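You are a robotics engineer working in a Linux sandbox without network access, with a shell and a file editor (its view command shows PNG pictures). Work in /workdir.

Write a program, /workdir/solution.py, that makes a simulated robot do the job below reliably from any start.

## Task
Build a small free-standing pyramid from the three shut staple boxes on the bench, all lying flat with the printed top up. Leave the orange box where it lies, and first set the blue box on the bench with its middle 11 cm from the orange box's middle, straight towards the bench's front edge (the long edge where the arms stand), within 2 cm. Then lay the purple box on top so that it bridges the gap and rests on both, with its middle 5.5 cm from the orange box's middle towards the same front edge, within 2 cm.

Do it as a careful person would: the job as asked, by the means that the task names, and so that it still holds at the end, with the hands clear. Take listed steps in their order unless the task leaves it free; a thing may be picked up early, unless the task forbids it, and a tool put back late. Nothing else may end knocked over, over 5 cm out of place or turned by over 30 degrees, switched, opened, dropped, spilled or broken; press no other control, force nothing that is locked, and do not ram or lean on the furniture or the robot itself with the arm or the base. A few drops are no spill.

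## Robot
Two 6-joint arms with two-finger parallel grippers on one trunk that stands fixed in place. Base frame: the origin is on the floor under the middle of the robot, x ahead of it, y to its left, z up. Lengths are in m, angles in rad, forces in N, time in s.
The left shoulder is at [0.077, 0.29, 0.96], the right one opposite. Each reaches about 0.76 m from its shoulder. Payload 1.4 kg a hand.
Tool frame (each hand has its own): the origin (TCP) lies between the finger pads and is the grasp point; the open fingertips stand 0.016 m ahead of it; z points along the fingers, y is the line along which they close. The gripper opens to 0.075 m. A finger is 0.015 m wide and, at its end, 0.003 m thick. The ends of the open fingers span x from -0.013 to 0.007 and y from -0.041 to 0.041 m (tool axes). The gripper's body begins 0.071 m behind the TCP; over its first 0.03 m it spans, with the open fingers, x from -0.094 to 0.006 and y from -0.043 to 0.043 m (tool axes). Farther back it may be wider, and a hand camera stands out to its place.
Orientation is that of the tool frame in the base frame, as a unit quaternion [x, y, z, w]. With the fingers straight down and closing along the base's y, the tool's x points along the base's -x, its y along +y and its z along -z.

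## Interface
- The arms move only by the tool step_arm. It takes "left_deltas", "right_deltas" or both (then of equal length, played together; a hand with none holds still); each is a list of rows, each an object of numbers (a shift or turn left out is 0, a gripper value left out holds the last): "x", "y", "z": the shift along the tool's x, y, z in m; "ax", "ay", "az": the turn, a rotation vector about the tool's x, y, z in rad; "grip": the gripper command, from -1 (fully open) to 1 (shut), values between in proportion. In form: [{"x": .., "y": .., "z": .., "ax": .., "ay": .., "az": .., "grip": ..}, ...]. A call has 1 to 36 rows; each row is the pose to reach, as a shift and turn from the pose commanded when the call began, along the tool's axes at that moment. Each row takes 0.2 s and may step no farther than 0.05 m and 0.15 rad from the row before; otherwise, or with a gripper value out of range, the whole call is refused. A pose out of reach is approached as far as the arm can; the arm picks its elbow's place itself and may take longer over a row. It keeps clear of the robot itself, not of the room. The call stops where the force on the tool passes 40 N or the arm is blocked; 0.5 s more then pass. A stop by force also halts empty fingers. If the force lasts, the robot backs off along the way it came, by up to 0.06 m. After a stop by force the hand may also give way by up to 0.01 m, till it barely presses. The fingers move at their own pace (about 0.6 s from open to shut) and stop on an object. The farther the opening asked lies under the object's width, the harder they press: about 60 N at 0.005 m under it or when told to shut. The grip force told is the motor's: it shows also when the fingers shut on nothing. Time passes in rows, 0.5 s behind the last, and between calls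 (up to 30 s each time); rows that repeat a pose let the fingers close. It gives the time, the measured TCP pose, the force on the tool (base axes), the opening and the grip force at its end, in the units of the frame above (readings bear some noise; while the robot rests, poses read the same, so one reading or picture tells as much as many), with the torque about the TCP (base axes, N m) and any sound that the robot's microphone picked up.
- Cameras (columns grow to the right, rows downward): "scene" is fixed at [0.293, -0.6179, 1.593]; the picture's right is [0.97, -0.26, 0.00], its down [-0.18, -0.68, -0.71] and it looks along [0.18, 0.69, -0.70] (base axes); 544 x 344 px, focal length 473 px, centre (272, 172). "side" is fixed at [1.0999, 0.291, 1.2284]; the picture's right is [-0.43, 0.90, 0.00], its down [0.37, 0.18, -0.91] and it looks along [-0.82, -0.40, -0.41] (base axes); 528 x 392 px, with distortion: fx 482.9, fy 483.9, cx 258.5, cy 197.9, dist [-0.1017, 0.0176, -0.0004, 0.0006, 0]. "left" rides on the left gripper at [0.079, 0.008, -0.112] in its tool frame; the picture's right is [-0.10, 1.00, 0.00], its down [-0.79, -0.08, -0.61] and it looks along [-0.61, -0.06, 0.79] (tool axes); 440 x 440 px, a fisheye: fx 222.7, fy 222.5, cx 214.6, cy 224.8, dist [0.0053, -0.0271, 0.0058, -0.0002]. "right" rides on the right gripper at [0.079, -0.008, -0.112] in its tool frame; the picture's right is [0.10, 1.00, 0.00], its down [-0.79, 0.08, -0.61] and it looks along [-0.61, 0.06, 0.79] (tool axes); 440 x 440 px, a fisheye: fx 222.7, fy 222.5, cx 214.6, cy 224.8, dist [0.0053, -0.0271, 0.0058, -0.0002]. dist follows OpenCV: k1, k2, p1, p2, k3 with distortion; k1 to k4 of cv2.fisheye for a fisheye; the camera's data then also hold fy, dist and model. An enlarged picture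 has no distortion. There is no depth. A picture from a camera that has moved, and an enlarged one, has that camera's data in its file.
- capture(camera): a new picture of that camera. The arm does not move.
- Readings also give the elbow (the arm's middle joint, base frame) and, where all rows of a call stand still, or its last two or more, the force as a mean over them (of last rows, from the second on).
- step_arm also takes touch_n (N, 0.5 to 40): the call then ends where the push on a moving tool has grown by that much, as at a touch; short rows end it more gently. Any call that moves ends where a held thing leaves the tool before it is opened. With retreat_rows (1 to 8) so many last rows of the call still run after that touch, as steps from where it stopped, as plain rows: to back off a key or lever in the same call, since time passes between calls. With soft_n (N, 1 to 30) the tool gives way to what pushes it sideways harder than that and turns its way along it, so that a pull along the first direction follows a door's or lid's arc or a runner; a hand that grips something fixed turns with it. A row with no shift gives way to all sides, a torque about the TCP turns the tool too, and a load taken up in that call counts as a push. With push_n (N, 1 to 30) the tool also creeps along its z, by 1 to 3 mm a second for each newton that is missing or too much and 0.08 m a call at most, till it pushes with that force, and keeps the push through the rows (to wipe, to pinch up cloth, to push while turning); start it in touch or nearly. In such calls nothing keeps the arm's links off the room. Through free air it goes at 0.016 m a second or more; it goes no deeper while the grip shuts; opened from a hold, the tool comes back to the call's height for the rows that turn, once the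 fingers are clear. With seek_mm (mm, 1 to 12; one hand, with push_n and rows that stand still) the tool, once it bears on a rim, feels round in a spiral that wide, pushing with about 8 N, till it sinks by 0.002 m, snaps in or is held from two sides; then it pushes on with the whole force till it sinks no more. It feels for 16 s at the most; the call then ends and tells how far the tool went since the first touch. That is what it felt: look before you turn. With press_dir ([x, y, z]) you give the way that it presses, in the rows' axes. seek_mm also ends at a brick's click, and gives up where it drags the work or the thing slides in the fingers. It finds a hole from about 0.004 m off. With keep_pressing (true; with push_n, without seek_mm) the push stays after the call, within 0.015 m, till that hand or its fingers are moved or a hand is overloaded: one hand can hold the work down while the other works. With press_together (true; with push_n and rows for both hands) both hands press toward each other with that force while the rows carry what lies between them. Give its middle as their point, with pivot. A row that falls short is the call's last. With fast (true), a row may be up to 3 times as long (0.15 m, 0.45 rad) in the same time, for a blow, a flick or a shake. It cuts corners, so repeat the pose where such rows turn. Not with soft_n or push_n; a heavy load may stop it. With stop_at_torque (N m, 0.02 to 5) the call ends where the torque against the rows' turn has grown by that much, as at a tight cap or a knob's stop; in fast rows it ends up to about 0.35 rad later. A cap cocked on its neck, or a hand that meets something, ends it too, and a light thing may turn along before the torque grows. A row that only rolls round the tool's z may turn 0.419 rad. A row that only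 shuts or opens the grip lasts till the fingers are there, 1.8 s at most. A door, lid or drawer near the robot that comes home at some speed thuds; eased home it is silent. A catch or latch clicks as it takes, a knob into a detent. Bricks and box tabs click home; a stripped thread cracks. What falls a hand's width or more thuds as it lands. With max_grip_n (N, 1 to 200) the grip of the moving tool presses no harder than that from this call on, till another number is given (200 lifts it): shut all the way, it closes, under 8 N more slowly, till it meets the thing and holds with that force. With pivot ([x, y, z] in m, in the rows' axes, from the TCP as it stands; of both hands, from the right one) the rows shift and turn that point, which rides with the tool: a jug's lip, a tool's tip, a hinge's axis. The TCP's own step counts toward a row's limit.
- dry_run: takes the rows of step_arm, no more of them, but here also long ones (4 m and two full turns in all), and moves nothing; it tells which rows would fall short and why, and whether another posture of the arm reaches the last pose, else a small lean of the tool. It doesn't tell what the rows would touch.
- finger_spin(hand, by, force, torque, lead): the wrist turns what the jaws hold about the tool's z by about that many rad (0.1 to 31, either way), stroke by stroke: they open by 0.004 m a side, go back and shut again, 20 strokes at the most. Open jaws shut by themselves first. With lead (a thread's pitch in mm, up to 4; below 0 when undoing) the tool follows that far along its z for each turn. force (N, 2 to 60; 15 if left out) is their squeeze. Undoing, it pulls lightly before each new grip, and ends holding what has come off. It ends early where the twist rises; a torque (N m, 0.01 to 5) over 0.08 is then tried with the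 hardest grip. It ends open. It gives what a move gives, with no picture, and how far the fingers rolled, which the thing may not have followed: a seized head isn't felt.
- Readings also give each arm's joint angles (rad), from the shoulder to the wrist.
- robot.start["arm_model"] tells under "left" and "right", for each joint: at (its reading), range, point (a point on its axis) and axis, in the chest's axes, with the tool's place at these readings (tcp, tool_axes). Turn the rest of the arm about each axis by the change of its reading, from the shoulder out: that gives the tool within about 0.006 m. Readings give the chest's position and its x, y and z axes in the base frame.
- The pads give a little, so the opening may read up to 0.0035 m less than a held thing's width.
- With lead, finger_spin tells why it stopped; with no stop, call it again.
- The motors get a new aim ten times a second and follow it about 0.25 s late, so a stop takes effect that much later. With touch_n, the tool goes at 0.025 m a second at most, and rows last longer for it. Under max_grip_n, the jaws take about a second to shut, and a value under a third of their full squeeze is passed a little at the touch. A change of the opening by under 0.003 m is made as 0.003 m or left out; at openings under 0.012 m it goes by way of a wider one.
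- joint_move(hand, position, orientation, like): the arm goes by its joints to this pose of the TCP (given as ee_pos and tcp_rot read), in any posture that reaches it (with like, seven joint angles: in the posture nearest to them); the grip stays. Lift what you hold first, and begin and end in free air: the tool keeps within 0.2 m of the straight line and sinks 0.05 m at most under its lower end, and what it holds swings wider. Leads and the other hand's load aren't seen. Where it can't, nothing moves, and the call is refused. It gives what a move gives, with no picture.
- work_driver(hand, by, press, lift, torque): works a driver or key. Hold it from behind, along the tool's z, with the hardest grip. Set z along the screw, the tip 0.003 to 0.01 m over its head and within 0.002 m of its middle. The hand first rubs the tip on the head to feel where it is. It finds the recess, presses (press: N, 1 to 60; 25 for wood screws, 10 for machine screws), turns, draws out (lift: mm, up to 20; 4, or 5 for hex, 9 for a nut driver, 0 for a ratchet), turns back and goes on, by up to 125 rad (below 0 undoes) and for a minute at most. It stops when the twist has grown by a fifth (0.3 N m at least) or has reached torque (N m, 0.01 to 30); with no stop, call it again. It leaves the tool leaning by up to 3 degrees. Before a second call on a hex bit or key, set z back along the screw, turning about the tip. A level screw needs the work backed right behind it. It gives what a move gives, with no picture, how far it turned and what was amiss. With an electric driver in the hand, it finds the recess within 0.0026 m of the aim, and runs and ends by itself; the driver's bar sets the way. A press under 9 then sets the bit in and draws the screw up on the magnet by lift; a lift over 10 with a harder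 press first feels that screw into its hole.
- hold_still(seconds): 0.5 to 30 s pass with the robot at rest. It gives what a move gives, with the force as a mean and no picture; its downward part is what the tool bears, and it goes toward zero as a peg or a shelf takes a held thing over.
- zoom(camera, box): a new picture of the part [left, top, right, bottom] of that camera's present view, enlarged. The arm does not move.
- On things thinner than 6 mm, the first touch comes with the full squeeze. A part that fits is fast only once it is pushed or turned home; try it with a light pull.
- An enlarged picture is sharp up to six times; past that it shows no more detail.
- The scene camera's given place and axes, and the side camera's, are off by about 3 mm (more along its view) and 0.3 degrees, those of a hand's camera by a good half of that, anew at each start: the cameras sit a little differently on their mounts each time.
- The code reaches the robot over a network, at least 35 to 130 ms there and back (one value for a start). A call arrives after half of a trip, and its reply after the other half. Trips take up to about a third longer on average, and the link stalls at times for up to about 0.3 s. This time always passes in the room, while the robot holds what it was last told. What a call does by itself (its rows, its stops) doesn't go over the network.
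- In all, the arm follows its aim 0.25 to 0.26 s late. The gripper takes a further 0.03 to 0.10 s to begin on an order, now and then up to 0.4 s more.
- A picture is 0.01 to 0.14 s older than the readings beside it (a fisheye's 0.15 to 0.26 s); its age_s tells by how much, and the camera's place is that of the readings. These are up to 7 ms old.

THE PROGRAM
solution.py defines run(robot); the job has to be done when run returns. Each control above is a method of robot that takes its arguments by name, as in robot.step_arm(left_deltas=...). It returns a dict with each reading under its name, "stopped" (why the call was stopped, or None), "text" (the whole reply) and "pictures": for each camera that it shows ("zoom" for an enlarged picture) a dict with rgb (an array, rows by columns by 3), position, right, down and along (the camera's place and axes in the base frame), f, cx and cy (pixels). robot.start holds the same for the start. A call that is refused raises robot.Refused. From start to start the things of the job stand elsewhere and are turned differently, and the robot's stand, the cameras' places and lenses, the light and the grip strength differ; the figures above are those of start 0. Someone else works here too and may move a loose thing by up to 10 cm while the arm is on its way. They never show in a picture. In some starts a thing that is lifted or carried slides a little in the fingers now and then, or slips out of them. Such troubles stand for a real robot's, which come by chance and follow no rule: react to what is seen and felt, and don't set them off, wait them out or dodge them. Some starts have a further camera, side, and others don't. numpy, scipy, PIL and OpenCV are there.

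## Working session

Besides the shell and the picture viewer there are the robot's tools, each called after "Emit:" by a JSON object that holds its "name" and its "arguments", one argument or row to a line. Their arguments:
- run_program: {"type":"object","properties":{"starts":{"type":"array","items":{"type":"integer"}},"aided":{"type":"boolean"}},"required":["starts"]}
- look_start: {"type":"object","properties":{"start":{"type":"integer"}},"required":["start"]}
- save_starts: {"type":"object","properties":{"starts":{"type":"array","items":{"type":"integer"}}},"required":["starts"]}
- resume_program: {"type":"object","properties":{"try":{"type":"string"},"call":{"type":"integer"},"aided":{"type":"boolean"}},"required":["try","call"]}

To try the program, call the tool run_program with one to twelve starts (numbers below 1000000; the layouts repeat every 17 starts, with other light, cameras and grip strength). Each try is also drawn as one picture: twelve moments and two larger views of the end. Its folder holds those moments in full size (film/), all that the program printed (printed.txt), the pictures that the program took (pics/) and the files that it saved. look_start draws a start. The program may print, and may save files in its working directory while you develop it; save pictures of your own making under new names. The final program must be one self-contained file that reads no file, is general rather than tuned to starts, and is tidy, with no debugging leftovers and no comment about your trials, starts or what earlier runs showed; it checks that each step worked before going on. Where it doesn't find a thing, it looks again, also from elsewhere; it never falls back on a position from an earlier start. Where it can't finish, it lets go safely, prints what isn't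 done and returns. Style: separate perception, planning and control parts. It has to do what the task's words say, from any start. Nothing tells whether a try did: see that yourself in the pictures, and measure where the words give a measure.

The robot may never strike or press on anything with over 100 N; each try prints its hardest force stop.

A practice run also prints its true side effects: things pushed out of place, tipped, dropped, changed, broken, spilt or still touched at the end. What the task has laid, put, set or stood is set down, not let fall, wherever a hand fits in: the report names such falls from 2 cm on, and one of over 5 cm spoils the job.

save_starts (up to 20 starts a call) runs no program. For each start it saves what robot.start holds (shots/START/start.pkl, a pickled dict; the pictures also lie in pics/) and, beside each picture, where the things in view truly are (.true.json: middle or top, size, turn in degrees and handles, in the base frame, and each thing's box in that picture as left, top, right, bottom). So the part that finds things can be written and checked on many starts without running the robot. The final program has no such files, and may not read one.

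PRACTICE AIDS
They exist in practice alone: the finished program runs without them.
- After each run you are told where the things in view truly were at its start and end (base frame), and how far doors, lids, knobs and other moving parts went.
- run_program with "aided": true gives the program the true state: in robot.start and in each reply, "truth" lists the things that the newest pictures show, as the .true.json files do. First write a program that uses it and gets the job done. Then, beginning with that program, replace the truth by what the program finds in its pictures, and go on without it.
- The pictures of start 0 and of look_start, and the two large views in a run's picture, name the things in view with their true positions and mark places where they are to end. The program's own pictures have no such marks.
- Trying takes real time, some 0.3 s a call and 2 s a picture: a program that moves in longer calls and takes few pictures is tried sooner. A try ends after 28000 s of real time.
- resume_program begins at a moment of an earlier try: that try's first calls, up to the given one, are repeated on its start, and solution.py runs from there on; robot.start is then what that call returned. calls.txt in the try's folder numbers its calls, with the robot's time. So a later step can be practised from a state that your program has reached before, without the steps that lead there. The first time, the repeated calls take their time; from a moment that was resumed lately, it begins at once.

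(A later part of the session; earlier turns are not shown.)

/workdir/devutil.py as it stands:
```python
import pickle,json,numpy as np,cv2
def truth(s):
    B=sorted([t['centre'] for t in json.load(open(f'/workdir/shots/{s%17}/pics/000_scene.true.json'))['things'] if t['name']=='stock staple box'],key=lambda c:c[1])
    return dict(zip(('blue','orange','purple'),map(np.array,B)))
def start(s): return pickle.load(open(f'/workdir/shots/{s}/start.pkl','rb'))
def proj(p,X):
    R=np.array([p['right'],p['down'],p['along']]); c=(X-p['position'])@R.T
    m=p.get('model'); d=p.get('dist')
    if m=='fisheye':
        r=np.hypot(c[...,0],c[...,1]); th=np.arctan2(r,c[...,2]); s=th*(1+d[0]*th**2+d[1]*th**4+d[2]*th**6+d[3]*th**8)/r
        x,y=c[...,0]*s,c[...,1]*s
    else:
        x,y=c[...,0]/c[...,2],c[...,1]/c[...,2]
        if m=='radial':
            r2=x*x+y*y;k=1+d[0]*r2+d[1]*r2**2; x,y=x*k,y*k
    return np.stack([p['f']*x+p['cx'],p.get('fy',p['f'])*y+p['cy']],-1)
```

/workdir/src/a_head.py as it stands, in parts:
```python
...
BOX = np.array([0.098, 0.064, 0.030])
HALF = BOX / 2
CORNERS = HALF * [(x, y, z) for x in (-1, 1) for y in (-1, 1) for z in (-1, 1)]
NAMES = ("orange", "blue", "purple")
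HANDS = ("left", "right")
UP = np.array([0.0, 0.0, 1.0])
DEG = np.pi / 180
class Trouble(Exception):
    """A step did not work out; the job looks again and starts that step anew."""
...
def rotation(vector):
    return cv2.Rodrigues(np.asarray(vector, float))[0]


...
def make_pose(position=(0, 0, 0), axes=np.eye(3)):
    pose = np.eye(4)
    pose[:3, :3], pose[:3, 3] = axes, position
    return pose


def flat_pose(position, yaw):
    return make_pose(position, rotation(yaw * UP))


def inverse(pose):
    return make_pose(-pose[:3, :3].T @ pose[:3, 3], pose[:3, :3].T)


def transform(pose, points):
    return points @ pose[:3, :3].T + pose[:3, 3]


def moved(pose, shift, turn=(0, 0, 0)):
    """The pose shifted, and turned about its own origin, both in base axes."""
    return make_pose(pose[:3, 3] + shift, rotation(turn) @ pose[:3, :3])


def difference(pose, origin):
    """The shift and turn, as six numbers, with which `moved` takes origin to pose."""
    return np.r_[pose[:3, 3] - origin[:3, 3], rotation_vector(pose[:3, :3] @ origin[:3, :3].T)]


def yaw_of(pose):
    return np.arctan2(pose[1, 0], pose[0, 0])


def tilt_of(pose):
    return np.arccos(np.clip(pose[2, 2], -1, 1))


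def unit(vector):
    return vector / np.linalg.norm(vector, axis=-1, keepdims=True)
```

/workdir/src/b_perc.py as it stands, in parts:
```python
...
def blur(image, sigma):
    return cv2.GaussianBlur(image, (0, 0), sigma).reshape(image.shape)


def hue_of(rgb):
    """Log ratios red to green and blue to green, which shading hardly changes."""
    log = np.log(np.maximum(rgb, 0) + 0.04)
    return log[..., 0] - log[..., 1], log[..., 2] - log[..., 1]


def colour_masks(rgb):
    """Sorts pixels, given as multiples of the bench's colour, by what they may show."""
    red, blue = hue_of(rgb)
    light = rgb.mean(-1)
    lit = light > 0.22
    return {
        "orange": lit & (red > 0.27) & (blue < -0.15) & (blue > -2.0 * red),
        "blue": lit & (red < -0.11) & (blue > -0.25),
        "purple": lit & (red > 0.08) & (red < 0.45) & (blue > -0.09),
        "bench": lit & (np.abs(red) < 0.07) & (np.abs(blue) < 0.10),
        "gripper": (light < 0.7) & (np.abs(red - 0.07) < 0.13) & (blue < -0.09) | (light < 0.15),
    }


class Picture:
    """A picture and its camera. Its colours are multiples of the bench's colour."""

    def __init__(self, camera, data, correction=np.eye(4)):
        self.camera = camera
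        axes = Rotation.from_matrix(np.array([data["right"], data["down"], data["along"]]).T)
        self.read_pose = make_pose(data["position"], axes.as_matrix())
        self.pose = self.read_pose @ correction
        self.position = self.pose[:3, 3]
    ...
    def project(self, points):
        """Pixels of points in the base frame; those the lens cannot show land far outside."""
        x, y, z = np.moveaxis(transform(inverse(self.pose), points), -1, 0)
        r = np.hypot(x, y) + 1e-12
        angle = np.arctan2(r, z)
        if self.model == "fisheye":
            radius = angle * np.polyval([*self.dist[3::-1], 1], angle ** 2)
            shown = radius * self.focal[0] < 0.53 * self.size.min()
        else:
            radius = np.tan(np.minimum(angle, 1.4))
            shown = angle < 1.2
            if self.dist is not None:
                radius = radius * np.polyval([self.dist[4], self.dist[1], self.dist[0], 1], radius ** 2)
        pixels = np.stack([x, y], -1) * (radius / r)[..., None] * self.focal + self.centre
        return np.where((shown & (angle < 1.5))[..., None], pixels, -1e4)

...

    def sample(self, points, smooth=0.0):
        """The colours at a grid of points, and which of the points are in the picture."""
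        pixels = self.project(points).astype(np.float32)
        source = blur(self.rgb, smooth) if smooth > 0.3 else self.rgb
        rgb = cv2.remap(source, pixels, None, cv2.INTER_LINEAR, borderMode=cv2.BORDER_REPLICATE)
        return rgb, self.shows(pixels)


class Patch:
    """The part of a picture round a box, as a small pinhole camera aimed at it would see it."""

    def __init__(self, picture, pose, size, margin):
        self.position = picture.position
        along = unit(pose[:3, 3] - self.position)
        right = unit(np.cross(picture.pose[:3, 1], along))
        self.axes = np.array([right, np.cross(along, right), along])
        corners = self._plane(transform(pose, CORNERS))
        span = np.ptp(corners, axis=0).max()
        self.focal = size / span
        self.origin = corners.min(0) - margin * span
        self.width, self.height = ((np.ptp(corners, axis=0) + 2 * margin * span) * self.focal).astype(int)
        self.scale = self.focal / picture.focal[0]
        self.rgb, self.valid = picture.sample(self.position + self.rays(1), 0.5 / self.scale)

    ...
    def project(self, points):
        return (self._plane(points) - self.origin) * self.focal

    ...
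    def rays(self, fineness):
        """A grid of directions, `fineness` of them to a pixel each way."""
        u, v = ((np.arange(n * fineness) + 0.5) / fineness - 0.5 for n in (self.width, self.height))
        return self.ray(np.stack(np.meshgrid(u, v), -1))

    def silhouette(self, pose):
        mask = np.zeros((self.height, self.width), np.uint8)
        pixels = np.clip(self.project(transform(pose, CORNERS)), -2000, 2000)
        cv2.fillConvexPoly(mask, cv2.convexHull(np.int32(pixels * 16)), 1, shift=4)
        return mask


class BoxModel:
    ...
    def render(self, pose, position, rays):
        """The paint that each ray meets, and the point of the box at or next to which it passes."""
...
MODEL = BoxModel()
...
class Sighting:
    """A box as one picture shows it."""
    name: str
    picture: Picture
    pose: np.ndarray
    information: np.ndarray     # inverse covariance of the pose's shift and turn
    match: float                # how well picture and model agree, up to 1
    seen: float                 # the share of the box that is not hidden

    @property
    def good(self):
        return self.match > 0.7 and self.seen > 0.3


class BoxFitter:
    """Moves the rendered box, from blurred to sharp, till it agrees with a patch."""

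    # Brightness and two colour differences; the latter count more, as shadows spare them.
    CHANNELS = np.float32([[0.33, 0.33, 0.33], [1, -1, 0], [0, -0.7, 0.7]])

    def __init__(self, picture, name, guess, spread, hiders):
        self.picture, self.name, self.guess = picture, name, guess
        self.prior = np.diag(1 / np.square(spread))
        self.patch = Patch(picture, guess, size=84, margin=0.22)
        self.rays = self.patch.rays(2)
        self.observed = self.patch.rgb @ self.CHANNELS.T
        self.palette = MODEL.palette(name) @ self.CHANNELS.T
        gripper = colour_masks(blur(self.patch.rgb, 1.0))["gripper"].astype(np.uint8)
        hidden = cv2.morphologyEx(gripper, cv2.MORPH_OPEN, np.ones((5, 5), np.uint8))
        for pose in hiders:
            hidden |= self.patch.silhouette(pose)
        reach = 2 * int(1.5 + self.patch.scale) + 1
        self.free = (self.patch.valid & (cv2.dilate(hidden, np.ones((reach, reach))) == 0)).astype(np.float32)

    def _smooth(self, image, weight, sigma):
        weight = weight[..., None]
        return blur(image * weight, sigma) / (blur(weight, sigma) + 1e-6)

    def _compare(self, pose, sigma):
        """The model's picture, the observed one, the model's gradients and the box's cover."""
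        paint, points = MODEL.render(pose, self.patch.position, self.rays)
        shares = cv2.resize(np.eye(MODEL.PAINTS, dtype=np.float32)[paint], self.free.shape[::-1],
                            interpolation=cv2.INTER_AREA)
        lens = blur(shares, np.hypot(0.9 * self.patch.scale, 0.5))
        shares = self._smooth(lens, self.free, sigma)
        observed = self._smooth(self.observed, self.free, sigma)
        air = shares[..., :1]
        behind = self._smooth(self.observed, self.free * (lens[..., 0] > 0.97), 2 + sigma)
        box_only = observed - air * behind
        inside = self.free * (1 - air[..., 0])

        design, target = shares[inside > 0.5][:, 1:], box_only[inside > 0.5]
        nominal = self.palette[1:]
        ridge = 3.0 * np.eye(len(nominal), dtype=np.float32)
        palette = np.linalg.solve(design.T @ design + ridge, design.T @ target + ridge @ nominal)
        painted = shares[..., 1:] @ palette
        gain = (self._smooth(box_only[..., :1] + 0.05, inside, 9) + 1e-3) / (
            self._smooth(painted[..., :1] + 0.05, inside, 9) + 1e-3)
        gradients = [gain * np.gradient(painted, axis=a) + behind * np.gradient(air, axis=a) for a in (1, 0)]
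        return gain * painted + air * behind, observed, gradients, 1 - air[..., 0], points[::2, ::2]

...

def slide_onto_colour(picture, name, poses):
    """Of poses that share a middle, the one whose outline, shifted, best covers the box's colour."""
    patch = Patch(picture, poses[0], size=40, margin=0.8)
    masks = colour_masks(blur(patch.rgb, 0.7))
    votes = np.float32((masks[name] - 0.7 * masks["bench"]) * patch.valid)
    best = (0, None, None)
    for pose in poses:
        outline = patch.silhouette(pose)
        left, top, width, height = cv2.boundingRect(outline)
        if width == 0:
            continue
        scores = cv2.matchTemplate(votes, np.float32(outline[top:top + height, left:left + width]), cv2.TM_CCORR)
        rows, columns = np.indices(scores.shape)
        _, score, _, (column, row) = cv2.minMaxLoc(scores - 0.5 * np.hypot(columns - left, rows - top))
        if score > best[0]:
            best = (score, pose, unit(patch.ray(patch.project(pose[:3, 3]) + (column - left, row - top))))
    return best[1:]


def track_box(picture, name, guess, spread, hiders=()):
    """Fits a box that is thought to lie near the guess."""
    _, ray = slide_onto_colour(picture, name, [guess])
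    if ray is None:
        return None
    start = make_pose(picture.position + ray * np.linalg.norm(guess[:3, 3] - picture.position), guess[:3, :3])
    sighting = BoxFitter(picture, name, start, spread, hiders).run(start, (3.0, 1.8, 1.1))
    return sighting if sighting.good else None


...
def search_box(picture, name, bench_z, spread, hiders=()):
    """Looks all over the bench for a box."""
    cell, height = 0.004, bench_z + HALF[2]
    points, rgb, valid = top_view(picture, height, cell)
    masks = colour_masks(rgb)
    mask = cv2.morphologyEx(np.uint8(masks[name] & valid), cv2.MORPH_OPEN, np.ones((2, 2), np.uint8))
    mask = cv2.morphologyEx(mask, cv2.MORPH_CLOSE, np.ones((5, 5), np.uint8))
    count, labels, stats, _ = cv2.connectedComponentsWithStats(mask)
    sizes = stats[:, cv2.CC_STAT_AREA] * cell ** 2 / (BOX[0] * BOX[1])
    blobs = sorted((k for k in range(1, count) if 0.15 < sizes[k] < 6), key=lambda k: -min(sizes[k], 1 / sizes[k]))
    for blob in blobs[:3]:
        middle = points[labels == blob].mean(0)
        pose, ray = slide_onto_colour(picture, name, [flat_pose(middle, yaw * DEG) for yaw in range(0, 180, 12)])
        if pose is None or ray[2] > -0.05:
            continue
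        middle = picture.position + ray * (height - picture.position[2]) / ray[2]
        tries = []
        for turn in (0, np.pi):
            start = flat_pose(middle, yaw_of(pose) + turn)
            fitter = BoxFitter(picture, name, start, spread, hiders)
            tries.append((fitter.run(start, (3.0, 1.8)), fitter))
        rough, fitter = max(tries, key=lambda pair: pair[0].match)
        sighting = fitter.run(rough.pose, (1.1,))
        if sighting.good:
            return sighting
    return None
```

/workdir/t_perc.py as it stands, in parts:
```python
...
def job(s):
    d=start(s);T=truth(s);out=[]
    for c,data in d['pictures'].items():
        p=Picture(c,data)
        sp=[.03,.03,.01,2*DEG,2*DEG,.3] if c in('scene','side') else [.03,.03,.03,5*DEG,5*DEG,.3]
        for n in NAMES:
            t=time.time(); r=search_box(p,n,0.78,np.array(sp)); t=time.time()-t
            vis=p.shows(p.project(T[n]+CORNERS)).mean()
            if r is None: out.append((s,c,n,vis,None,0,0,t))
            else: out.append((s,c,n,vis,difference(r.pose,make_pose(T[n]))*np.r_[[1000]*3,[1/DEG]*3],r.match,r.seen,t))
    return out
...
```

```bash
cd /workdir; export OMP_NUM_THREADS=1 OPENBLAS_NUM_THREADS=1; time python3 t_perc.py 0 40; python3 -c "
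import pickle,numpy as np
np.set_printoptions(precision=1,suppress=True,linewidth=200)
R=pickle.load(open('R.pkl','rb'))
for r in R:
    if r[4] is not None and (r[5]<0.78 or abs(r[4][:3]).max()>(80 if r[1] in('left','right') else 14) or abs(r[4][3:]).max()>(8 if r[1] in('left','right') else 2.5)): print(*r[:5],'%.2f %.2f'%r[5:7])
"
```

```text
scene 120 / 120 med [ 1.7 -1.3  2.9  0.2  0.5 -0. ] p90 [6.6 6.4 7.2 0.9 1.1 0.4] max [12.7 10.3  9.8  2.5  2.6  1. ] match [75.2 83.2 90.6] t 0.19
  missed []
side 120 / 120 med [ 0.   0.5  1.4 -0.   0.3 -0.1] p90 [5.9 7.8 4.5 0.5 0.8 0.5] max [617.1 949.1   8.5   1.1   1.4 108.8] match [71.3 85.8 91.7] t 0.20
  missed []
left 105 / 120 med [-7.  -3.2 -0.8 -0.5  1.2 -1. ] p90 [23.7 17.3 20.7  3.1  3.3  4.9] max [571.2 607.2  41.4  14.    5.4  89.9] match [72.3 81.1 91. ] t 0.29
right 105 / 113 med [-2.2 -3.4  4.7  0.3  0.2  0.9] p90 [ 74.8 389.9  20.5   3.8   4.1  32.9] max [591.  772.   45.9  15.5   8.9 170. ] match [71.  82.4 90.3] t 0.31
2 right orange 1.0 [  26.8  392.3    3.1   13.3    2.6 -169.3] 0.72 0.80
3 right purple 1.0 [ 193.  -476.    45.9  -15.5    5.1  168.9] 0.95 0.50
3 side orange 1.0 [617.1 949.1  -4.9  -0.7  -0.  108.8] 0.71 0.58
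5 side purple 1.0 [ -5.1 -16.1   4.1   0.8  -0.1   0.1] 0.94 0.82
6 right orange 1.0 [  65.5 -635.8   18.5    3.     5.2 -114.1] 0.73 0.85
8 side purple 1.0 [-2.2  0.9  1.4  0.2  1.1  0.2] 0.72 0.97
10 right purple 0.5 [ 185.6 -172.1    4.7    1.5    0.5    1.9] 0.88 0.97
11 right purple 1.0 [-84.3 -20.7 -20.5  -1.8   1.4   7.5] 0.93 0.96
12 right orange 1.0 [ 64.5 387.1  21.4  -5.4   2.9  80.7] 0.71 0.74
12 right purple 1.0 [ 335.8 -416.    20.1    2.2    6.3  148.7] 0.81 0.49
13 scene purple 1.0 [-5.8  3.6  4.   0.6  0.7 -0.2] 0.76 0.98
13 side orange 1.0 [-357.  -255.6    5.    -1.1   -1.4  -80.8] 0.75 0.53
14 left orange 1.0 [15.8  2.3  2.4 -1.6 -3.3  2.9] 0.72 0.43
15 scene purple 1.0 [-3.1 -3.8  4.1  0.4  0.6 -0.2] 0.75 0.95
15 right purple 1.0 [ 196.1 -474.8   15.3   -4.4   -6.2   -9.5] 0.96 0.62
16 right purple 1.0 [ 111.1 -391.8   24.5   -6.5    7.   170. ] 0.95 0.51
18 left orange 1.0 [ -1.2  -0.7 -11.1  -0.2   0.2  -0.2] 0.77 0.58
20 left orange 1.0 [ -7.7 -23.   -4.2  -2.1   0.3  -2.2] 0.73 0.42
22 left blue 0.625 [ 29.9 -48.8  -3.9   2.4   1.8 -88.9] 0.75 0.49
23 side purple 1.0 [ -1.8 -16.8   4.5   0.1   0.3  -0.3] 0.91 0.87
24 scene purple 1.0 [ 3.8  4.5  9.8 -0.1  2.6 -1. ] 0.92 0.87
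24 right orange 1.0 [  73.9  494.6   25.     0.7   -8.9 -102.8] 0.74 0.87
25 side purple 1.0 [ 3.8 -2.2  1.8 -0.6  1.3  0.8] 0.78 0.97
26 right orange 1.0 [176.8 344.2  32.6  -8.4  -2.9  65.9] 0.77 0.88
26 left orange 1.0 [17.2 -3.9  3.1 -4.3 -5.4  2. ] 0.78 0.83
27 scene orange 1.0 [ 2.3  3.5 -2.7  0.4 -0.2 -0.2] 0.77 0.97
27 scene purple 1.0 [ 2.4 -0.2  0.5  0.3 -0.2 -0.3] 0.76 0.97
27 right purple 0.375 [ 185.3 -166.9    6.5    2.1   -0.1    2.4] 0.89 0.97
28 right purple 1.0 [-83.4 -18.1 -20.5  -2.9   1.2   6.8] 0.90 0.96
28 left orange 1.0 [154.5 469.5  -3.   -1.1   0.1 -12.1] 0.82 0.51
29 right orange 1.0 [591.  772.  -11.7   2.7  -5.8 -48.5] 0.82 0.59
32 right purple 0.25 [  -42.3 -1068.1    -7.      5.5    -0.2   147. ] 0.83 0.31
33 right purple 1.0 [ 115.1 -403.    38.8   -4.9   -4.3   -9.6] 0.97 0.52
33 left orange 1.0 [571.2 607.2  -4.8 -14.    0.3 -18.4] 0.73 0.92
34 left orange 1.0 [-28.9 -30.9 -12.2   2.1  -0.8 -89.9] 0.81 0.64
36 right orange 1.0 [ 42.  409.7   5.4  -6.4  -5.8  96.1] 0.74 0.81
37 right orange 1.0 [ 75.4 554.7  -0.2  -0.2   1.4  84.9] 0.71 0.97
39 right orange 1.0 [-15.2 -15.6   6.8  -1.5   0.9  -1.6] 0.78 0.51
real	1m2.227s
user	1m55.244s
sys	0m4.152s
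```

```bash
cd /workdir; cat > viz.py <<'E'
import numpy as np,cv2
def tile(G,s,label='',guess=None,T=190):
    """observed patch with outline | model, hidden pixels in green"""
    f=G['BoxFitter'](s.picture,s.name,s.pose if guess is None else guess,np.ones(6),getattr(s,'hiders',()))
    out=f._compare(s.pose,1.0); model=out[0]
    inv=np.linalg.inv(f.CHANNELS.T)
    o=np.clip(f.patch.rgb*[85,95,130],0,255).astype(np.uint8); m=np.clip((model@inv)*[85,95,130],0,255).astype(np.uint8)
    m[f.free==0]=(0,70,0)
    k=T/max(o.shape[:2]); o=cv2.resize(o,None,fx=k,fy=k,interpolation=cv2.INTER_CUBIC); m=cv2.resize(m,None,fx=k,fy=k)
    for p in f.patch.project(G['transform'](s.pose,G['CORNERS'])): cv2.circle(o,tuple(np.int32((p+.5)*k)),1,(255,255,0),-1)
    t=np.zeros((T+12,2*T,3),np.uint8); t[12:12+o.shape[0],:o.shape[1]]=o; t[12:12+o.shape[0],T:T+o.shape[1]]=m
    cv2.putText(t,f'{label} {s.name} m{s.match:.2f} s{s.seen:.2f}',(2,10),0,0.4,(255,255,255),1)
    return t[...,::-1]
def sheet(tiles,out,cols=4):
    while len(tiles)%cols: tiles.append(np.zeros_like(tiles[0]))
    cv2.imwrite(out,np.vstack([np.hstack(tiles[i:i+cols]) for i in range(0,len(tiles),cols)]))
E
cat > t2.py <<'E'
exec(open('src/a_head.py').read()+open('src/b_perc.py').read())
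from devutil import truth,start
import viz
T=[]
for s,c,n in [(3,'right','purple'),(10,'right','purple'),(15,'right','purple'),(28,'left','orange'),(29,'right','orange'),(34,'left','orange'),(22,'left','blue'),(8,'side','purple'),(15,'scene','purple'),(24,'scene','purple'),(27,'scene','orange'),(5,'left','purple'),(5,'right','blue'),(1,'left','purple'),(3,'side','blue'),(9,'scene','purple')]:
    p=Picture(c,start(s)['pictures'][c])
    sp=[.03,.03,.01,2*DEG,2*DEG,.3] if c in('scene','side') else [.03,.03,.03,5*DEG,5*DEG,.3]
    r=search_box(p,n,0.78,np.array(sp))
    if r: T.append(viz.tile(globals(),r,f'{s}{c}'))
viz.sheet(T,'m1.png')
E
python3 t2.py
```

```text
(no output)
```

View /workdir/m1.png

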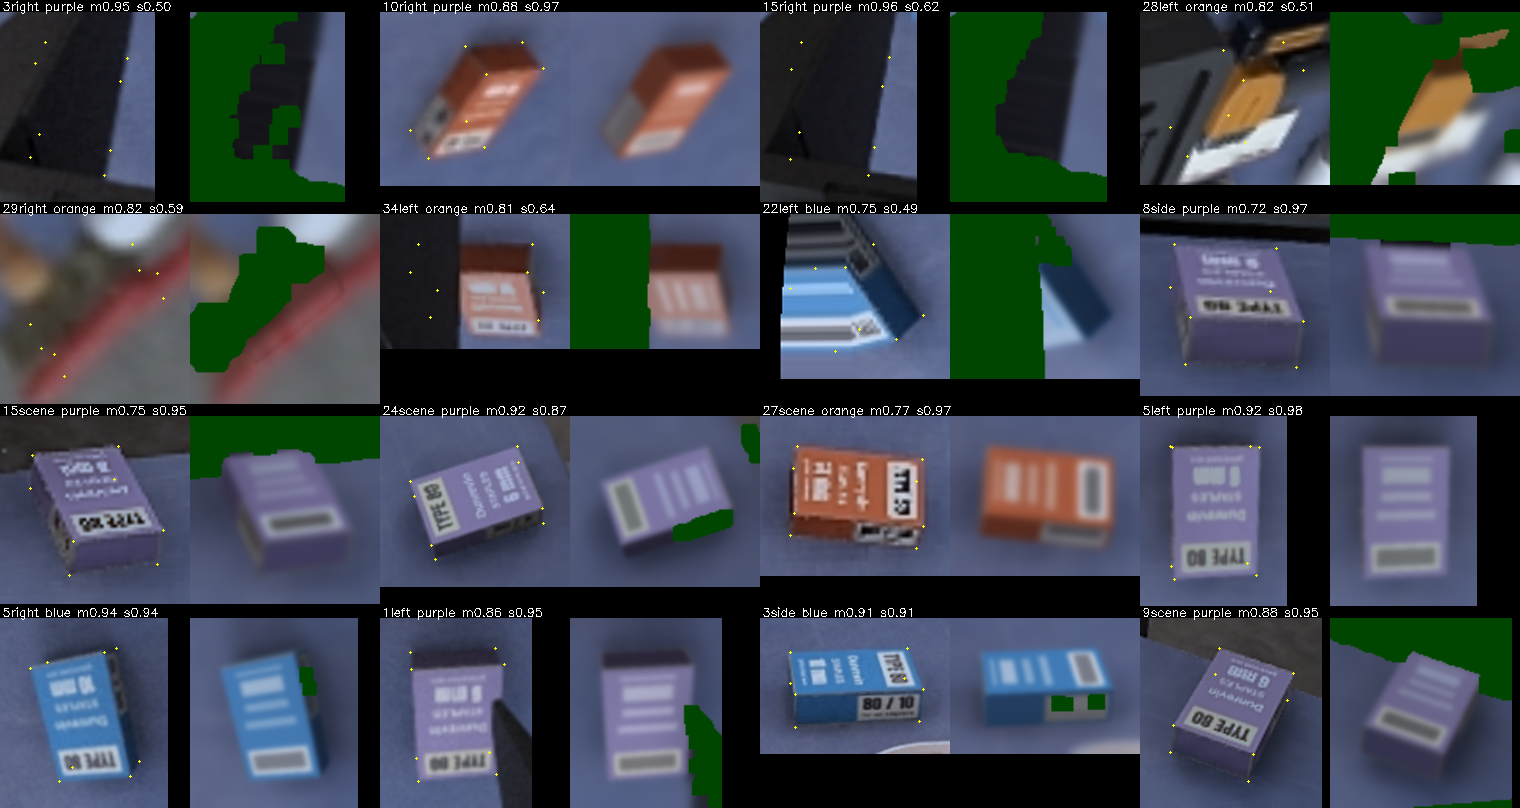

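```bash
cd /workdir; python3 - <<'E'
s=open('src/b_perc.py').read()
s=s.replace('''    lit = light > 0.22
    return {
        "orange": lit & (red > 0.27) & (blue < -0.15) & (blue > -2.0 * red),
        "blue": lit & (red < -0.11) & (blue > -0.25),
        "purple": lit & (red > 0.08) & (red < 0.45) & (blue > -0.09),
        "bench": lit & (np.abs(red) < 0.07) & (np.abs(blue) < 0.10),
        "gripper": (light < 0.7) & (np.abs(red - 0.07) < 0.13) & (blue < -0.09) | (light < 0.15),
    }''','''    black = (light < 0.15) | (light < 0.33) & (np.abs(red - 0.02) < 0.14)
    return {
        "orange": ~black & (red > 0.27) & (blue < -0.15) & (blue > -2.0 * red),
        "blue": ~black & (red < -0.11) & (blue > -0.25),
        "purple": ~black & (red > 0.08) & (red < 0.4) & (blue > -0.09),
        "bench": ~black & (np.abs(red) < 0.07) & (np.abs(blue) < 0.10),
        "gripper": black | (light < 0.7) & (np.abs(red - 0.07) < 0.13) & (blue < -0.09),
    }''')
s=s.replace('''        source = blur(self.rgb, smooth) if smooth > 0.3 else self.rgb
        rgb = cv2.remap(source, pixels,''','''        rgb = cv2.remap(blur(self.rgb, smooth), pixels,''').replace('smooth=0.0','smooth')
s=s.replace('self.rays(1), 0.5 / self.scale)','self.rays(1), max(0.6, 0.5 / self.scale))')
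s=s.replace('np.hypot(0.9 * self.patch.scale, 0.5)','np.hypot(0.95 * self.patch.scale, 0.5)')
a=s.index('    def _compare'); b=s.index('def slide_onto_colour')
s=s[:a]+'''    def _paint_shares(self, pose):
        """How much of each paint each pixel holds, and the box's point at each pixel."""
        paint, points = MODEL.render(pose, self.patch.position, self.rays)
        shares = cv2.resize(np.eye(MODEL.PAINTS, dtype=np.float32)[paint], self.free.shape[::-1],
                            interpolation=cv2.INTER_AREA)
        return blur(shares, np.hypot(0.95 * self.patch.scale, 0.5)), points[::2, ::2]

    def _compare(self, sharp_shares, sigma):
        """The model's picture in adapted colours, the observed one and the model's gradients."""
        shares = self._smooth(sharp_shares, self.free, sigma)
        observed = self._smooth(self.observed, self.free, sigma)
        air = shares[..., :1]
        behind = self._smooth(self.observed, self.free * (sharp_shares[..., 0] > 0.97), 2 + sigma)
        box_only = observed - air * behind
        inside = self.free * (1 - air[..., 0])
        design, target = shares[inside > 0.5][:, 1:], box_only[inside > 0.5]
        ridge = 3.0 * np.eye(MODEL.PAINTS - 1, dtype=np.float32)
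        palette = np.linalg.solve(design.T @ design + ridge, design.T @ target + ridge @ self.palette[1:])
        painted = shares[..., 1:] @ palette
        shading = (self._smooth(box_only[..., :1], inside, 9) + 0.05) / (self._smooth(painted[..., :1], inside, 9) + 0.05)
        gradients = [shading * np.gradient(painted, axis=a) + behind * np.gradient(air, axis=a) for a in (1, 0)]
        return shading * painted + air * behind, observed, gradients

    def _step(self, pose, sigma):
        """One robust Gauss-Newton step: the better pose and its information."""
        shares, points = self._paint_shares(pose)
        use = (self.free > 0) & (blur(shares[..., 0], sigma) < 0.97)
        if use.sum() < 150:
            return pose, self.prior
        model, observed, (du, dv) = self._compare(shares, sigma)
        error = blur(np.square(observed - model).sum(-1), 1.0)[use]
        du, dv, residual = du[use], dv[use], (observed - model)[use]
        steep = (du ** 2 + dv ** 2).sum(-1)
        noise = np.median(error[steep >= np.median(steep)]) + 1e-4
        correlated = 4 * np.pi * (sigma ** 2 + self.patch.scale ** 2)
        weight = 1 / (1 + error / (4 * noise)) / (noise * correlated)

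        lever = points[use] @ pose[:3, :3].T
        local = (lever + pose[:3, 3] - self.patch.position) @ self.patch.axes.T
        jacobian = 0
        for k, gradient in enumerate((du, dv)):
            flow = self.patch.axes[k] - local[:, k:k + 1] / local[:, 2:] * self.patch.axes[2]
            flow *= self.patch.focal / local[:, 2:]
            jacobian = jacobian - gradient[..., None] * np.c_[flow, np.cross(lever, flow)][:, None]
        jacobian = jacobian.reshape(-1, 6)
        weighted = jacobian.T * np.repeat(weight, 3)
        information = weighted @ jacobian + self.prior
        step = np.linalg.solve(information, weighted @ residual.ravel() + self.prior @ difference(self.guess, pose))
        return moved(pose, step[:3], step[3:]), information

    def _agreement(self, model, observed, weight):
        """The correlation of two pictures' details where the weight is set."""
        a, b = ((image - self._smooth(image, weight, 4 + self.patch.scale))[weight > 0].ravel()
                for image in (model, observed))
        return float(a @ b / (np.linalg.norm(a) * np.linalg.norm(b) + 1e-9))

    def _judge(self, pose, information):
        shares, _ = self._paint_shares(pose)
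        cover = (1 - shares[..., 0]) * self.free
        seen = cover.sum() / max(self.patch.silhouette(pose).sum(), 1)
        if cover.sum() < 150:
            return Sighting(self.name, self.picture, pose, information, 0, 0, 0, seen)
        model, observed, _ = self._compare(shares, 1.3)
        match = self._agreement(model, observed, self.free * (blur(cover, 1.5) > 0.03))
        top = self.free * (shares[..., MODEL.TOP:MODEL.SIDE].sum(-1) > 0.9)
        lettering = self._agreement(self._smooth(shares, self.free, 1.0) @ self.palette,
                                    self._smooth(self.observed, self.free, 1.0), top) if top.sum() > 200 else 1.0
        plain = self.free * shares[..., [MODEL.TOP, MODEL.SIDE, MODEL.END]].sum(-1) > 0.7
        colour = colour_masks(blur(self.patch.rgb, 0.7))[self.name][plain].sum() / (plain.sum() + 1)
        return Sighting(self.name, self.picture, pose, information, match, lettering, colour, seen)

    def run(self, pose, sigmas):
        for sigma in sigmas:
            for _ in range(8):
                before = self.patch.project(transform(pose, CORNERS))
                pose, information = self._step(pose, sigma)
                if np.abs(self.patch.project(transform(pose, CORNERS)) - before).max() < 0.08 * sigma:
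                    break
        return self._judge(pose, information)


'''+s[b:]
s=s.replace('''    match: float                # how well picture and model agree, up to 1
''','''    match: float                # how well picture and model agree, up to 1
    lettering: float            # the same for the print on the top alone
    colour: float               # the share of the plain card that has the box's colour
''').replace("return self.match > 0.7 and self.seen > 0.3","return self.match > 0.7 and self.lettering > 0.3 and self.colour > 0.2 and self.seen > 0.3")
s=s.replace("key=lambda pair: pair[0].match)","key=lambda pair: pair[0].match + pair[0].lettering)")
open('src/b_perc.py','w').write(s)
s=open('t_perc.py').read()
s=s.replace("None,0,0,t))","None,0,0,t,0,0))").replace("r.match,r.seen,t))","r.match,r.seen,t,r.lettering,r.colour))").replace("%r[5:])","%r[5:8])")
s+='''    bad=lambda r:abs(r[4][:3]).max()>(95 if r[1] in('left','right') else 20) or abs(r[4][3:]).max()>(9 if r[1] in('left','right') else 3)
    ok=np.array([(r[5],r[8],r[9],r[6]) for r in R if r[4] is not None and not bad(r)])
    print('true: match,letter,colour,seen pct',(np.percentile(ok,[0,1,5,50],0)*100).round().T.tolist())
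    for r in R:
        if r[4] is not None and bad(r): print('FALSE',*r[:3],r[4],'m %.2f l %.2f c %.2f s %.2f'%(r[5],r[8],r[9],r[6]))
'''
open('t_perc.py','w').write(s)
s=open('viz.py').read()
s=s.replace("f._compare(s.pose,1.0)","f._compare(f._paint_shares(s.pose)[0],0.6)").replace("m{s.match:.2f} s","m{s.match:.2f} l{s.lettering:.2f} c{s.colour:.2f} s")
open('viz.py','w').write(s)
E
export OMP_NUM_THREADS=1 OPENBLAS_NUM_THREADS=1; time python3 t_perc.py 0 40
```

```text
scene 120 / 120 med [ 2.3 -1.4  3.8  0.2  0.6 -0. ] p90 [7.9 7.3 8.2 0.9 1.3 0.5] max [ 74.3 370.4  12.8   3.2   2.5 178. ] match [76.1 91.7 95.1] t 0.19
  missed []
side 120 / 120 med [ 0.5  0.8  1.9 -0.   0.4 -0.1] p90 [7.8 9.3 5.  0.6 0.8 0.6] max [ 614.7 1007.9   20.4    2.2    3.7  172.5] match [77.5 92.4 95.8] t 0.21
  missed []
left 107 / 120 med [-7.5 -2.5 -0.3 -0.5  1.2 -0.7] p90 [22.8 16.3 19.8  3.1  3.3  4. ] max [183.2 608.2  41.4   5.4   4.5  67.7] match [77.6 87.7 95.3] t 0.27
right 105 / 113 med [-3.7 -2.5  5.3  0.4  0.1  1.1] p90 [ 65.1 276.4  21.9   4.7   4.   65.5] max [ 624.6 1048.3   43.7   13.8   28.1  179.3] match [75.1 86.7 94.3] t 0.29
true: match,letter,colour,seen pct [[78.0, 85.0, 89.0, 95.0], [36.0, 48.0, 70.0, 85.0], [60.0, 84.0, 95.0, 99.0], [31.0, 36.0, 56.0, 94.0]]
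FALSE 0 scene orange [ 58.3 370.4  12.8  -3.2  -0.9 176.5] m 0.81 l 0.43 c 0.29 s 0.80
FALSE 0 right orange [  65.7  439.    -0.1   12.2    4.6 -170.2] m 0.83 l 0.34 c 0.70 s 0.82
FALSE 2 right orange [  14.6  377.4    8.9   12.7    4.6 -177.3] m 0.87 l 0.38 c 0.99 s 0.76
FALSE 3 side orange [614.7 951.7  -4.7  -0.2   0.  104.2] m 0.87 l 1.00 c 0.98 s 0.62
FALSE 6 right orange [  69.4 -640.4   15.2    3.4    5.3 -114.3] m 0.89 l 0.34 c 0.86 s 0.85
FALSE 6 left orange [183.2 608.2  18.4  -5.4  -2.6  66.8] m 0.86 l 0.59 c 0.64 s 0.82
FALSE 9 right orange [179.5 344.3  22.9  -6.1  -4.3  64.6] m 0.87 l 0.51 c 0.33 s 0.87
FALSE 12 right orange [ 55.6 383.5  24.5  -5.1   2.2  91.8] m 0.83 l 0.40 c 0.83 s 0.71
FALSE 12 right purple [ -34.1  -14.8    5.4    2.8   -4.2 -179.3] m 0.75 l 0.40 c 0.91 s 0.76
FALSE 13 side orange [-357.3 -256.3    4.9   -1.    -1.3  -81.1] m 0.89 l 1.00 c 0.92 s 0.54
FALSE 18 right orange [  80.2  177.1    0.9    8.5    0.4 -172.8] m 0.87 l 0.31 c 0.65 s 0.74
FALSE 18 side purple [ -197.9 -1007.9     5.1     0.2     0.    -81.2] m 0.77 l 1.00 c 0.65 s 0.31
FALSE 21 right orange [243.9 651.9   3.3   1.   -1.4  31.9] m 0.81 l 0.33 c 0.63 s 0.52
FALSE 21 side orange [167.6 472.7  20.4  -2.2  -3.7 172.5] m 0.79 l 0.34 c 0.25 s 0.78
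FALSE 23 left orange [170.1 605.6  21.4  -3.5  -4.5  67.7] m 0.86 l 0.57 c 0.71 s 0.83
FALSE 24 right orange [ 624.6 1048.3   -3.3    0.5    4.3  171.9] m 0.90 l 1.00 c 1.00 s 0.96
FALSE 26 right orange [175.3 342.6  32.8  -8.   -3.3  66. ] m 0.92 l 0.58 c 0.81 s 0.88
FALSE 27 scene orange [ 74.3 348.6   6.6  -1.5   0.3 178. ] m 0.76 l 0.38 c 0.36 s 0.85
FALSE 29 right orange [ 39.7 355.4  32.9  -3.4   2.   85.5] m 0.84 l 0.47 c 0.62 s 0.76
FALSE 35 right orange [ 37.8 135.6  26.7  -2.7  -2.9  84.8] m 0.83 l 0.36 c 0.47 s 0.66
FALSE 36 right orange [ 15.8 384.8   8.2 -13.8  -5.  179.2] m 0.86 l 0.34 c 0.85 s 0.75
FALSE 37 right purple [ 167.9 -650.1  -26.8   -0.5   28.1    9.9] m 0.95 l 1.00 c 0.50 s 0.96
real	0m59.946s
user	1m51.230s
sys	0m4.746s
```

```bash
cd /workdir; python3 - <<'E'
s=open('src/b_perc.py').read()
s=s.replace("(blue > -2.0 * red)","(blue > -0.2 - 1.15 * red)")
a=s.index('class Picture:'); b=s.index('class Patch:')
s=s[:a]+'''class Lens:
    """A camera's geometry. The correction takes its place as read to its place as believed."""

    def __init__(self, data, correction=np.eye(4)):
        axes = Rotation.from_matrix(np.array([data["right"], data["down"], data["along"]]).T)
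        self.read_pose = make_pose(data["position"], axes.as_matrix())
        self.pose = correction @ self.read_pose
        self.focal = np.array([data["f"], data.get("fy", data["f"])])
        self.centre = np.array([data["cx"], data["cy"]]) - 0.5
        self.model, self.dist = data.get("model"), data.get("dist")
        self.size = np.array(np.shape(data["rgb"])[1::-1])

    @property
    def position(self):
        return self.pose[:3, 3]

    def project(self, points):
        """Pixels of points in the base frame; those the lens cannot show land far outside."""
        x, y, z = np.moveaxis(transform(inverse(self.pose), points), -1, 0)
        r = np.hypot(x, y) + 1e-12
        angle = np.arctan2(r, z)
        if self.model == "fisheye":
            radius = angle * np.polyval([*self.dist[3::-1], 1], angle ** 2)
            shown = (radius * self.focal[0] < 0.53 * self.size.min()) & (angle < 1.5)
        else:
            radius = np.tan(np.minimum(angle, 1.4))
            shown = angle < (1.4 if self.dist is None else 0.9)
            if self.dist is not None:
                radius = radius * np.polyval([self.dist[4], self.dist[1], self.dist[0], 1], radius ** 2)
        pixels = np.stack([x, y], -1) * (radius / r)[..., None] * self.focal + self.centre
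        return np.where(shown[..., None], pixels, -1e4)

    def shows(self, pixels):
        return ((pixels > 1) & (pixels < self.size - 2)).all(-1)

    def window(self, points):
        """The part of the picture that holds the points, for a zoom; None if it holds too few."""
        pixels = self.project(points)
        if self.shows(pixels).mean() < 0.25:
            return None
        pixels = np.clip(pixels[pixels[:, 0] > -1e4], 0, self.size)
        size = self.size * np.clip((np.ptp(pixels, axis=0) / self.size).max(), 0.2, 1)
        corner = np.clip((pixels.min(0) + pixels.max(0) - size) / 2, 0, self.size - size)
        return [int(v) for v in (*corner, *(corner + size))]


class Picture(Lens):
    """A camera's picture, its colours given as multiples of the bench's colour."""

    def __init__(self, camera, data, correction=np.eye(4)):
        super().__init__(data, correction)
        self.camera = camera
        rgb = np.asarray(data["rgb"], np.float32)[..., :3] / 128
        self.rgb = rgb / self._bench_colour(blur(rgb, 1.5))

    @staticmethod
    def _bench_colour(rgb):
        """The commonest dull blue in the picture."""
        red, blue = hue_of(rgb)
        near = (np.abs(red + 0.06) < 0.2) & (blue > 0.09) & (blue < 0.5) & (rgb.mean(-1) > 0.3)
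        if near.sum() < 100:
            return np.median(rgb, (0, 1)) + np.float32(0.01)
        for _ in range(3):
            off = np.hypot(red - np.median(red[near]), blue - np.median(blue[near]))
            near &= off <= max(0.05, np.median(off[near]))
        return np.median(rgb[near], 0)

    def sample(self, points, smooth):
        """The colours at a grid of points, and which of the points are in the picture."""
        pixels = self.project(points).astype(np.float32)
        rgb = cv2.remap(blur(self.rgb, smooth), pixels, None, cv2.INTER_LINEAR, borderMode=cv2.BORDER_REPLICATE)
        return rgb, self.shows(pixels)


'''+s[b:]
s=s.replace('''        return self.match > 0.7 and self.lettering > 0.3 and self.colour > 0.2 and self.seen > 0.3
''','''        return self.match > 0.8 and self.lettering > 0.5 and self.colour > 0.6 and self.seen > 0.25

    @property
    def score(self):
        return self.match + self.lettering + 0.3 * self.seen
''')
s=s.replace("top) if top.sum() > 200 else 1.0","top) if top.sum() > 200 else 0.55")
a=s.index('def track_box')
s=s[:a]+'''def fit_spread(picture):
    """How far a fit may stray from its first guess: shift and turn in base axes."""
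    if picture.camera in HANDS:
        return np.array([0.03, 0.03, 0.03, 8 * DEG, 8 * DEG, 20 * DEG])
    return np.array([0.03, 0.03, 0.02, 5 * DEG, 5 * DEG, 20 * DEG])


def track_box(picture, name, guess, hiders=()):
    """Fits a box that is thought to lie near the guess."""
    if picture.shows(picture.project(transform(guess, CORNERS))).sum() < 2:
        return None
    _, ray = slide_onto_colour(picture, name, [guess])
    if ray is None:
        return None
    slid = make_pose(picture.position + ray * np.linalg.norm(guess[:3, 3] - picture.position), guess[:3, :3])
    for start in (slid, guess):
        sighting = BoxFitter(picture, name, start, hiders).run(start, (3.0, 1.8, 1.1))
        if sighting.good:
            return sighting
    return None


CELL = 0.004
GRID = np.stack(np.meshgrid(np.arange(0.1, 1.0, CELL), np.arange(-0.8, 0.8, CELL)), -1)


def top_view(picture, height):
    """The picture laid onto the level grid at that height: colour masks, and what is in view."""
    rgb, valid = picture.sample(np.dstack([GRID, np.full(GRID.shape[:2], height)]), 1.0)
    return {key: mask & valid for key, mask in colour_masks(rgb).items()}, valid


def search_box(picture, name, height, hiders=()):
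    """Looks all over the bench for a box whose middle is at about that height."""
    mask = np.uint8(top_view(picture, height)[0][name])
    mask = cv2.morphologyEx(mask, cv2.MORPH_OPEN, np.ones((2, 2), np.uint8))
    mask = cv2.morphologyEx(mask, cv2.MORPH_CLOSE, np.ones((5, 5), np.uint8))
    count, labels, stats, _ = cv2.connectedComponentsWithStats(mask)
    sizes = stats[:, cv2.CC_STAT_AREA] * CELL ** 2 / (BOX[0] * BOX[1])
    blobs = sorted((k for k in range(1, count) if 0.15 < sizes[k] < 6), key=lambda k: -min(sizes[k], 1.5))
    found = []
    for blob in blobs[:3]:
        middle = np.r_[GRID[labels == blob].mean(0), height]
        pose, ray = slide_onto_colour(picture, name, [flat_pose(middle, yaw * DEG) for yaw in range(0, 180, 12)])
        if pose is None or ray[2] > -0.05:
            continue
        middle = picture.position + ray * (height - picture.position[2]) / ray[2]
        for turn in (0, np.pi):
            start = flat_pose(middle, yaw_of(pose) + turn)
            found.append(BoxFitter(picture, name, start, hiders).run(start, (3.0, 1.8, 1.1)))
    return max((s for s in found if s.good and s.lettering > 0.62), key=lambda s: s.score, default=None)

'''
s=s.replace("def __init__(self, picture, name, guess, spread, hiders):","def __init__(self, picture, name, guess, hiders):").replace("np.square(spread))","np.square(fit_spread(picture)))")
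open('src/b_perc.py','w').write(s)
s=open('t_perc.py').read().replace("search_box(p,n,0.78,np.array(sp))","search_box(p,n,0.795)");open('t_perc.py','w').write(s)
s=open('viz.py').read().replace("np.ones(6),","");open('viz.py','w').write(s)
E
cat > src/c_world.py <<'E'

# ======================================================================================
# Perception: all cameras together
# ======================================================================================

@dataclass
class Bench:
    height: float
    edge: np.ndarray = None     # a point of the front edge
    front: np.ndarray = None    # the level direction straight towards the front edge
    bare: np.ndarray = None     # the cells of GRID that were seen to be bare

    def level_z(self, level):
        """The height of the middle of a box that has `level` boxes under it."""
        return self.height + HALF[2] + level * BOX[2]

    def is_bare(self, points):
        cells = np.round((points[:, :2] - GRID[0, 0]) / CELL).astype(int)
        inside = ((cells >= 0) & (cells < GRID.shape[1::-1])).all()
        return inside and self.bare[cells[:, 1], cells[:, 0]].mean() > 0.97


def find_front_edge(views):
    """The line along which the bench's colour ends on the robot's side: a point and its normal."""
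    points = []
    for bare, valid in views:
        solid = cv2.morphologyEx(np.uint8(bare), cv2.MORPH_OPEN, np.ones((4, 4), np.uint8))
        first = solid.argmax(1)
        points += [GRID[row, column] for row, column in enumerate(first) if column > 3 and valid[row, column - 3]]
    points = np.array(points)
    if len(points) < 50:
        return None
    on_line = np.zeros(len(points), bool)
    for angle in np.arange(-45, 45, 0.5) * DEG:
        depth = points @ [np.cos(angle), np.sin(angle)]
        counts, limits = np.histogram(depth, np.arange(depth.min(), depth.max() + 3 * CELL, CELL))
        near = np.abs(depth - limits[np.argmax(counts[1:] + counts[:-1]) + 1]) < 1.5 * CELL
        if near.sum() > on_line.sum():
            on_line = near
    points = points[on_line]
    if len(points) < 50 or np.ptp(points[:, 1]) < 0.25:
        return None
    slope = np.polyfit(points[:, 1], points[:, 0], 1)[0]
    return np.r_[points.mean(0), 0], unit(np.array([-1, slope, 0]))


def fuse(sightings, levels, bench, height_spread=1e-4):
    """The box poses, camera corrections and bench height that explain the sightings best.

    `levels` names the boxes that are known to lie flat, each with the number of boxes under it.
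    """
    cameras = {s.picture.camera: s.picture for s in sightings}
    starts = {s.name: s.pose for s in sorted(sightings, key=lambda s: s.score)}
    weights = []
    for s in sightings:
        ray = s.pose[:3, 3] - s.picture.position
        covariance = np.linalg.inv(s.information) + np.diag(np.square([0.0007] * 3 + [0.5 * DEG] * 3))
        covariance[:3, :3] += np.outer(ray, ray) * 0.005 ** 2
        weights.append(np.linalg.cholesky(np.linalg.inv(covariance)).T)

    def unpack(x):
        parts = iter(x[1:].reshape(-1, 6))
        errors = {camera: next(parts) for camera in cameras}
        corrections = {c: moved(p.read_pose, errors[c][:3], errors[c][3:]) @ inverse(p.read_pose)
                       for c, p in cameras.items()}
        poses = {name: moved(start, *np.split(next(parts), 2)) for name, start in starts.items()}
        return poses, corrections, errors

    def residuals(x, misfit_scale):
        poses, corrections, errors = unpack(x)
        out = [[x[0] / height_spread]]
        for camera, error in errors.items():
            out.append(error / np.repeat((0.008, 3 * DEG) if camera in HANDS else (0.003, 0.3 * DEG), 3))
        for name, pose in poses.items():
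            if name in levels:
                out.append([(pose[2, 3] - bench.level_z(levels[name]) - x[0]) / 0.0005, *pose[:2, 2] / (0.3 * DEG)])
        for s, weight in zip(sightings, weights):
            into_picture = s.picture.pose @ inverse(corrections[s.picture.camera] @ s.picture.read_pose)
            misfit = weight @ difference(into_picture @ poses[s.name], s.pose)
            out.append(misfit / (1 + misfit @ misfit / misfit_scale ** 2) ** 0.35)
        return np.concatenate(out)

    x = np.zeros(1 + 6 * (len(cameras) + len(starts)))
    for misfit_scale in (100, 6):
        x = least_squares(residuals, x, args=(misfit_scale,), x_scale=0.01, max_nfev=15, ftol=1e-3).x
    poses, corrections, _ = unpack(x)
    return poses, corrections, bench.height + x[0]


class World:
    """What is known of the bench and the boxes, and of how far the cameras and hands are off."""

    USUAL_BENCH_HEIGHTS = (0.78, 0.72, 0.84, 0.90)

    def __init__(self, robot, arms):
        self.robot, self.arms = robot, arms
        self.lenses = {camera: Lens(data) for camera, data in robot.start["pictures"].items()}
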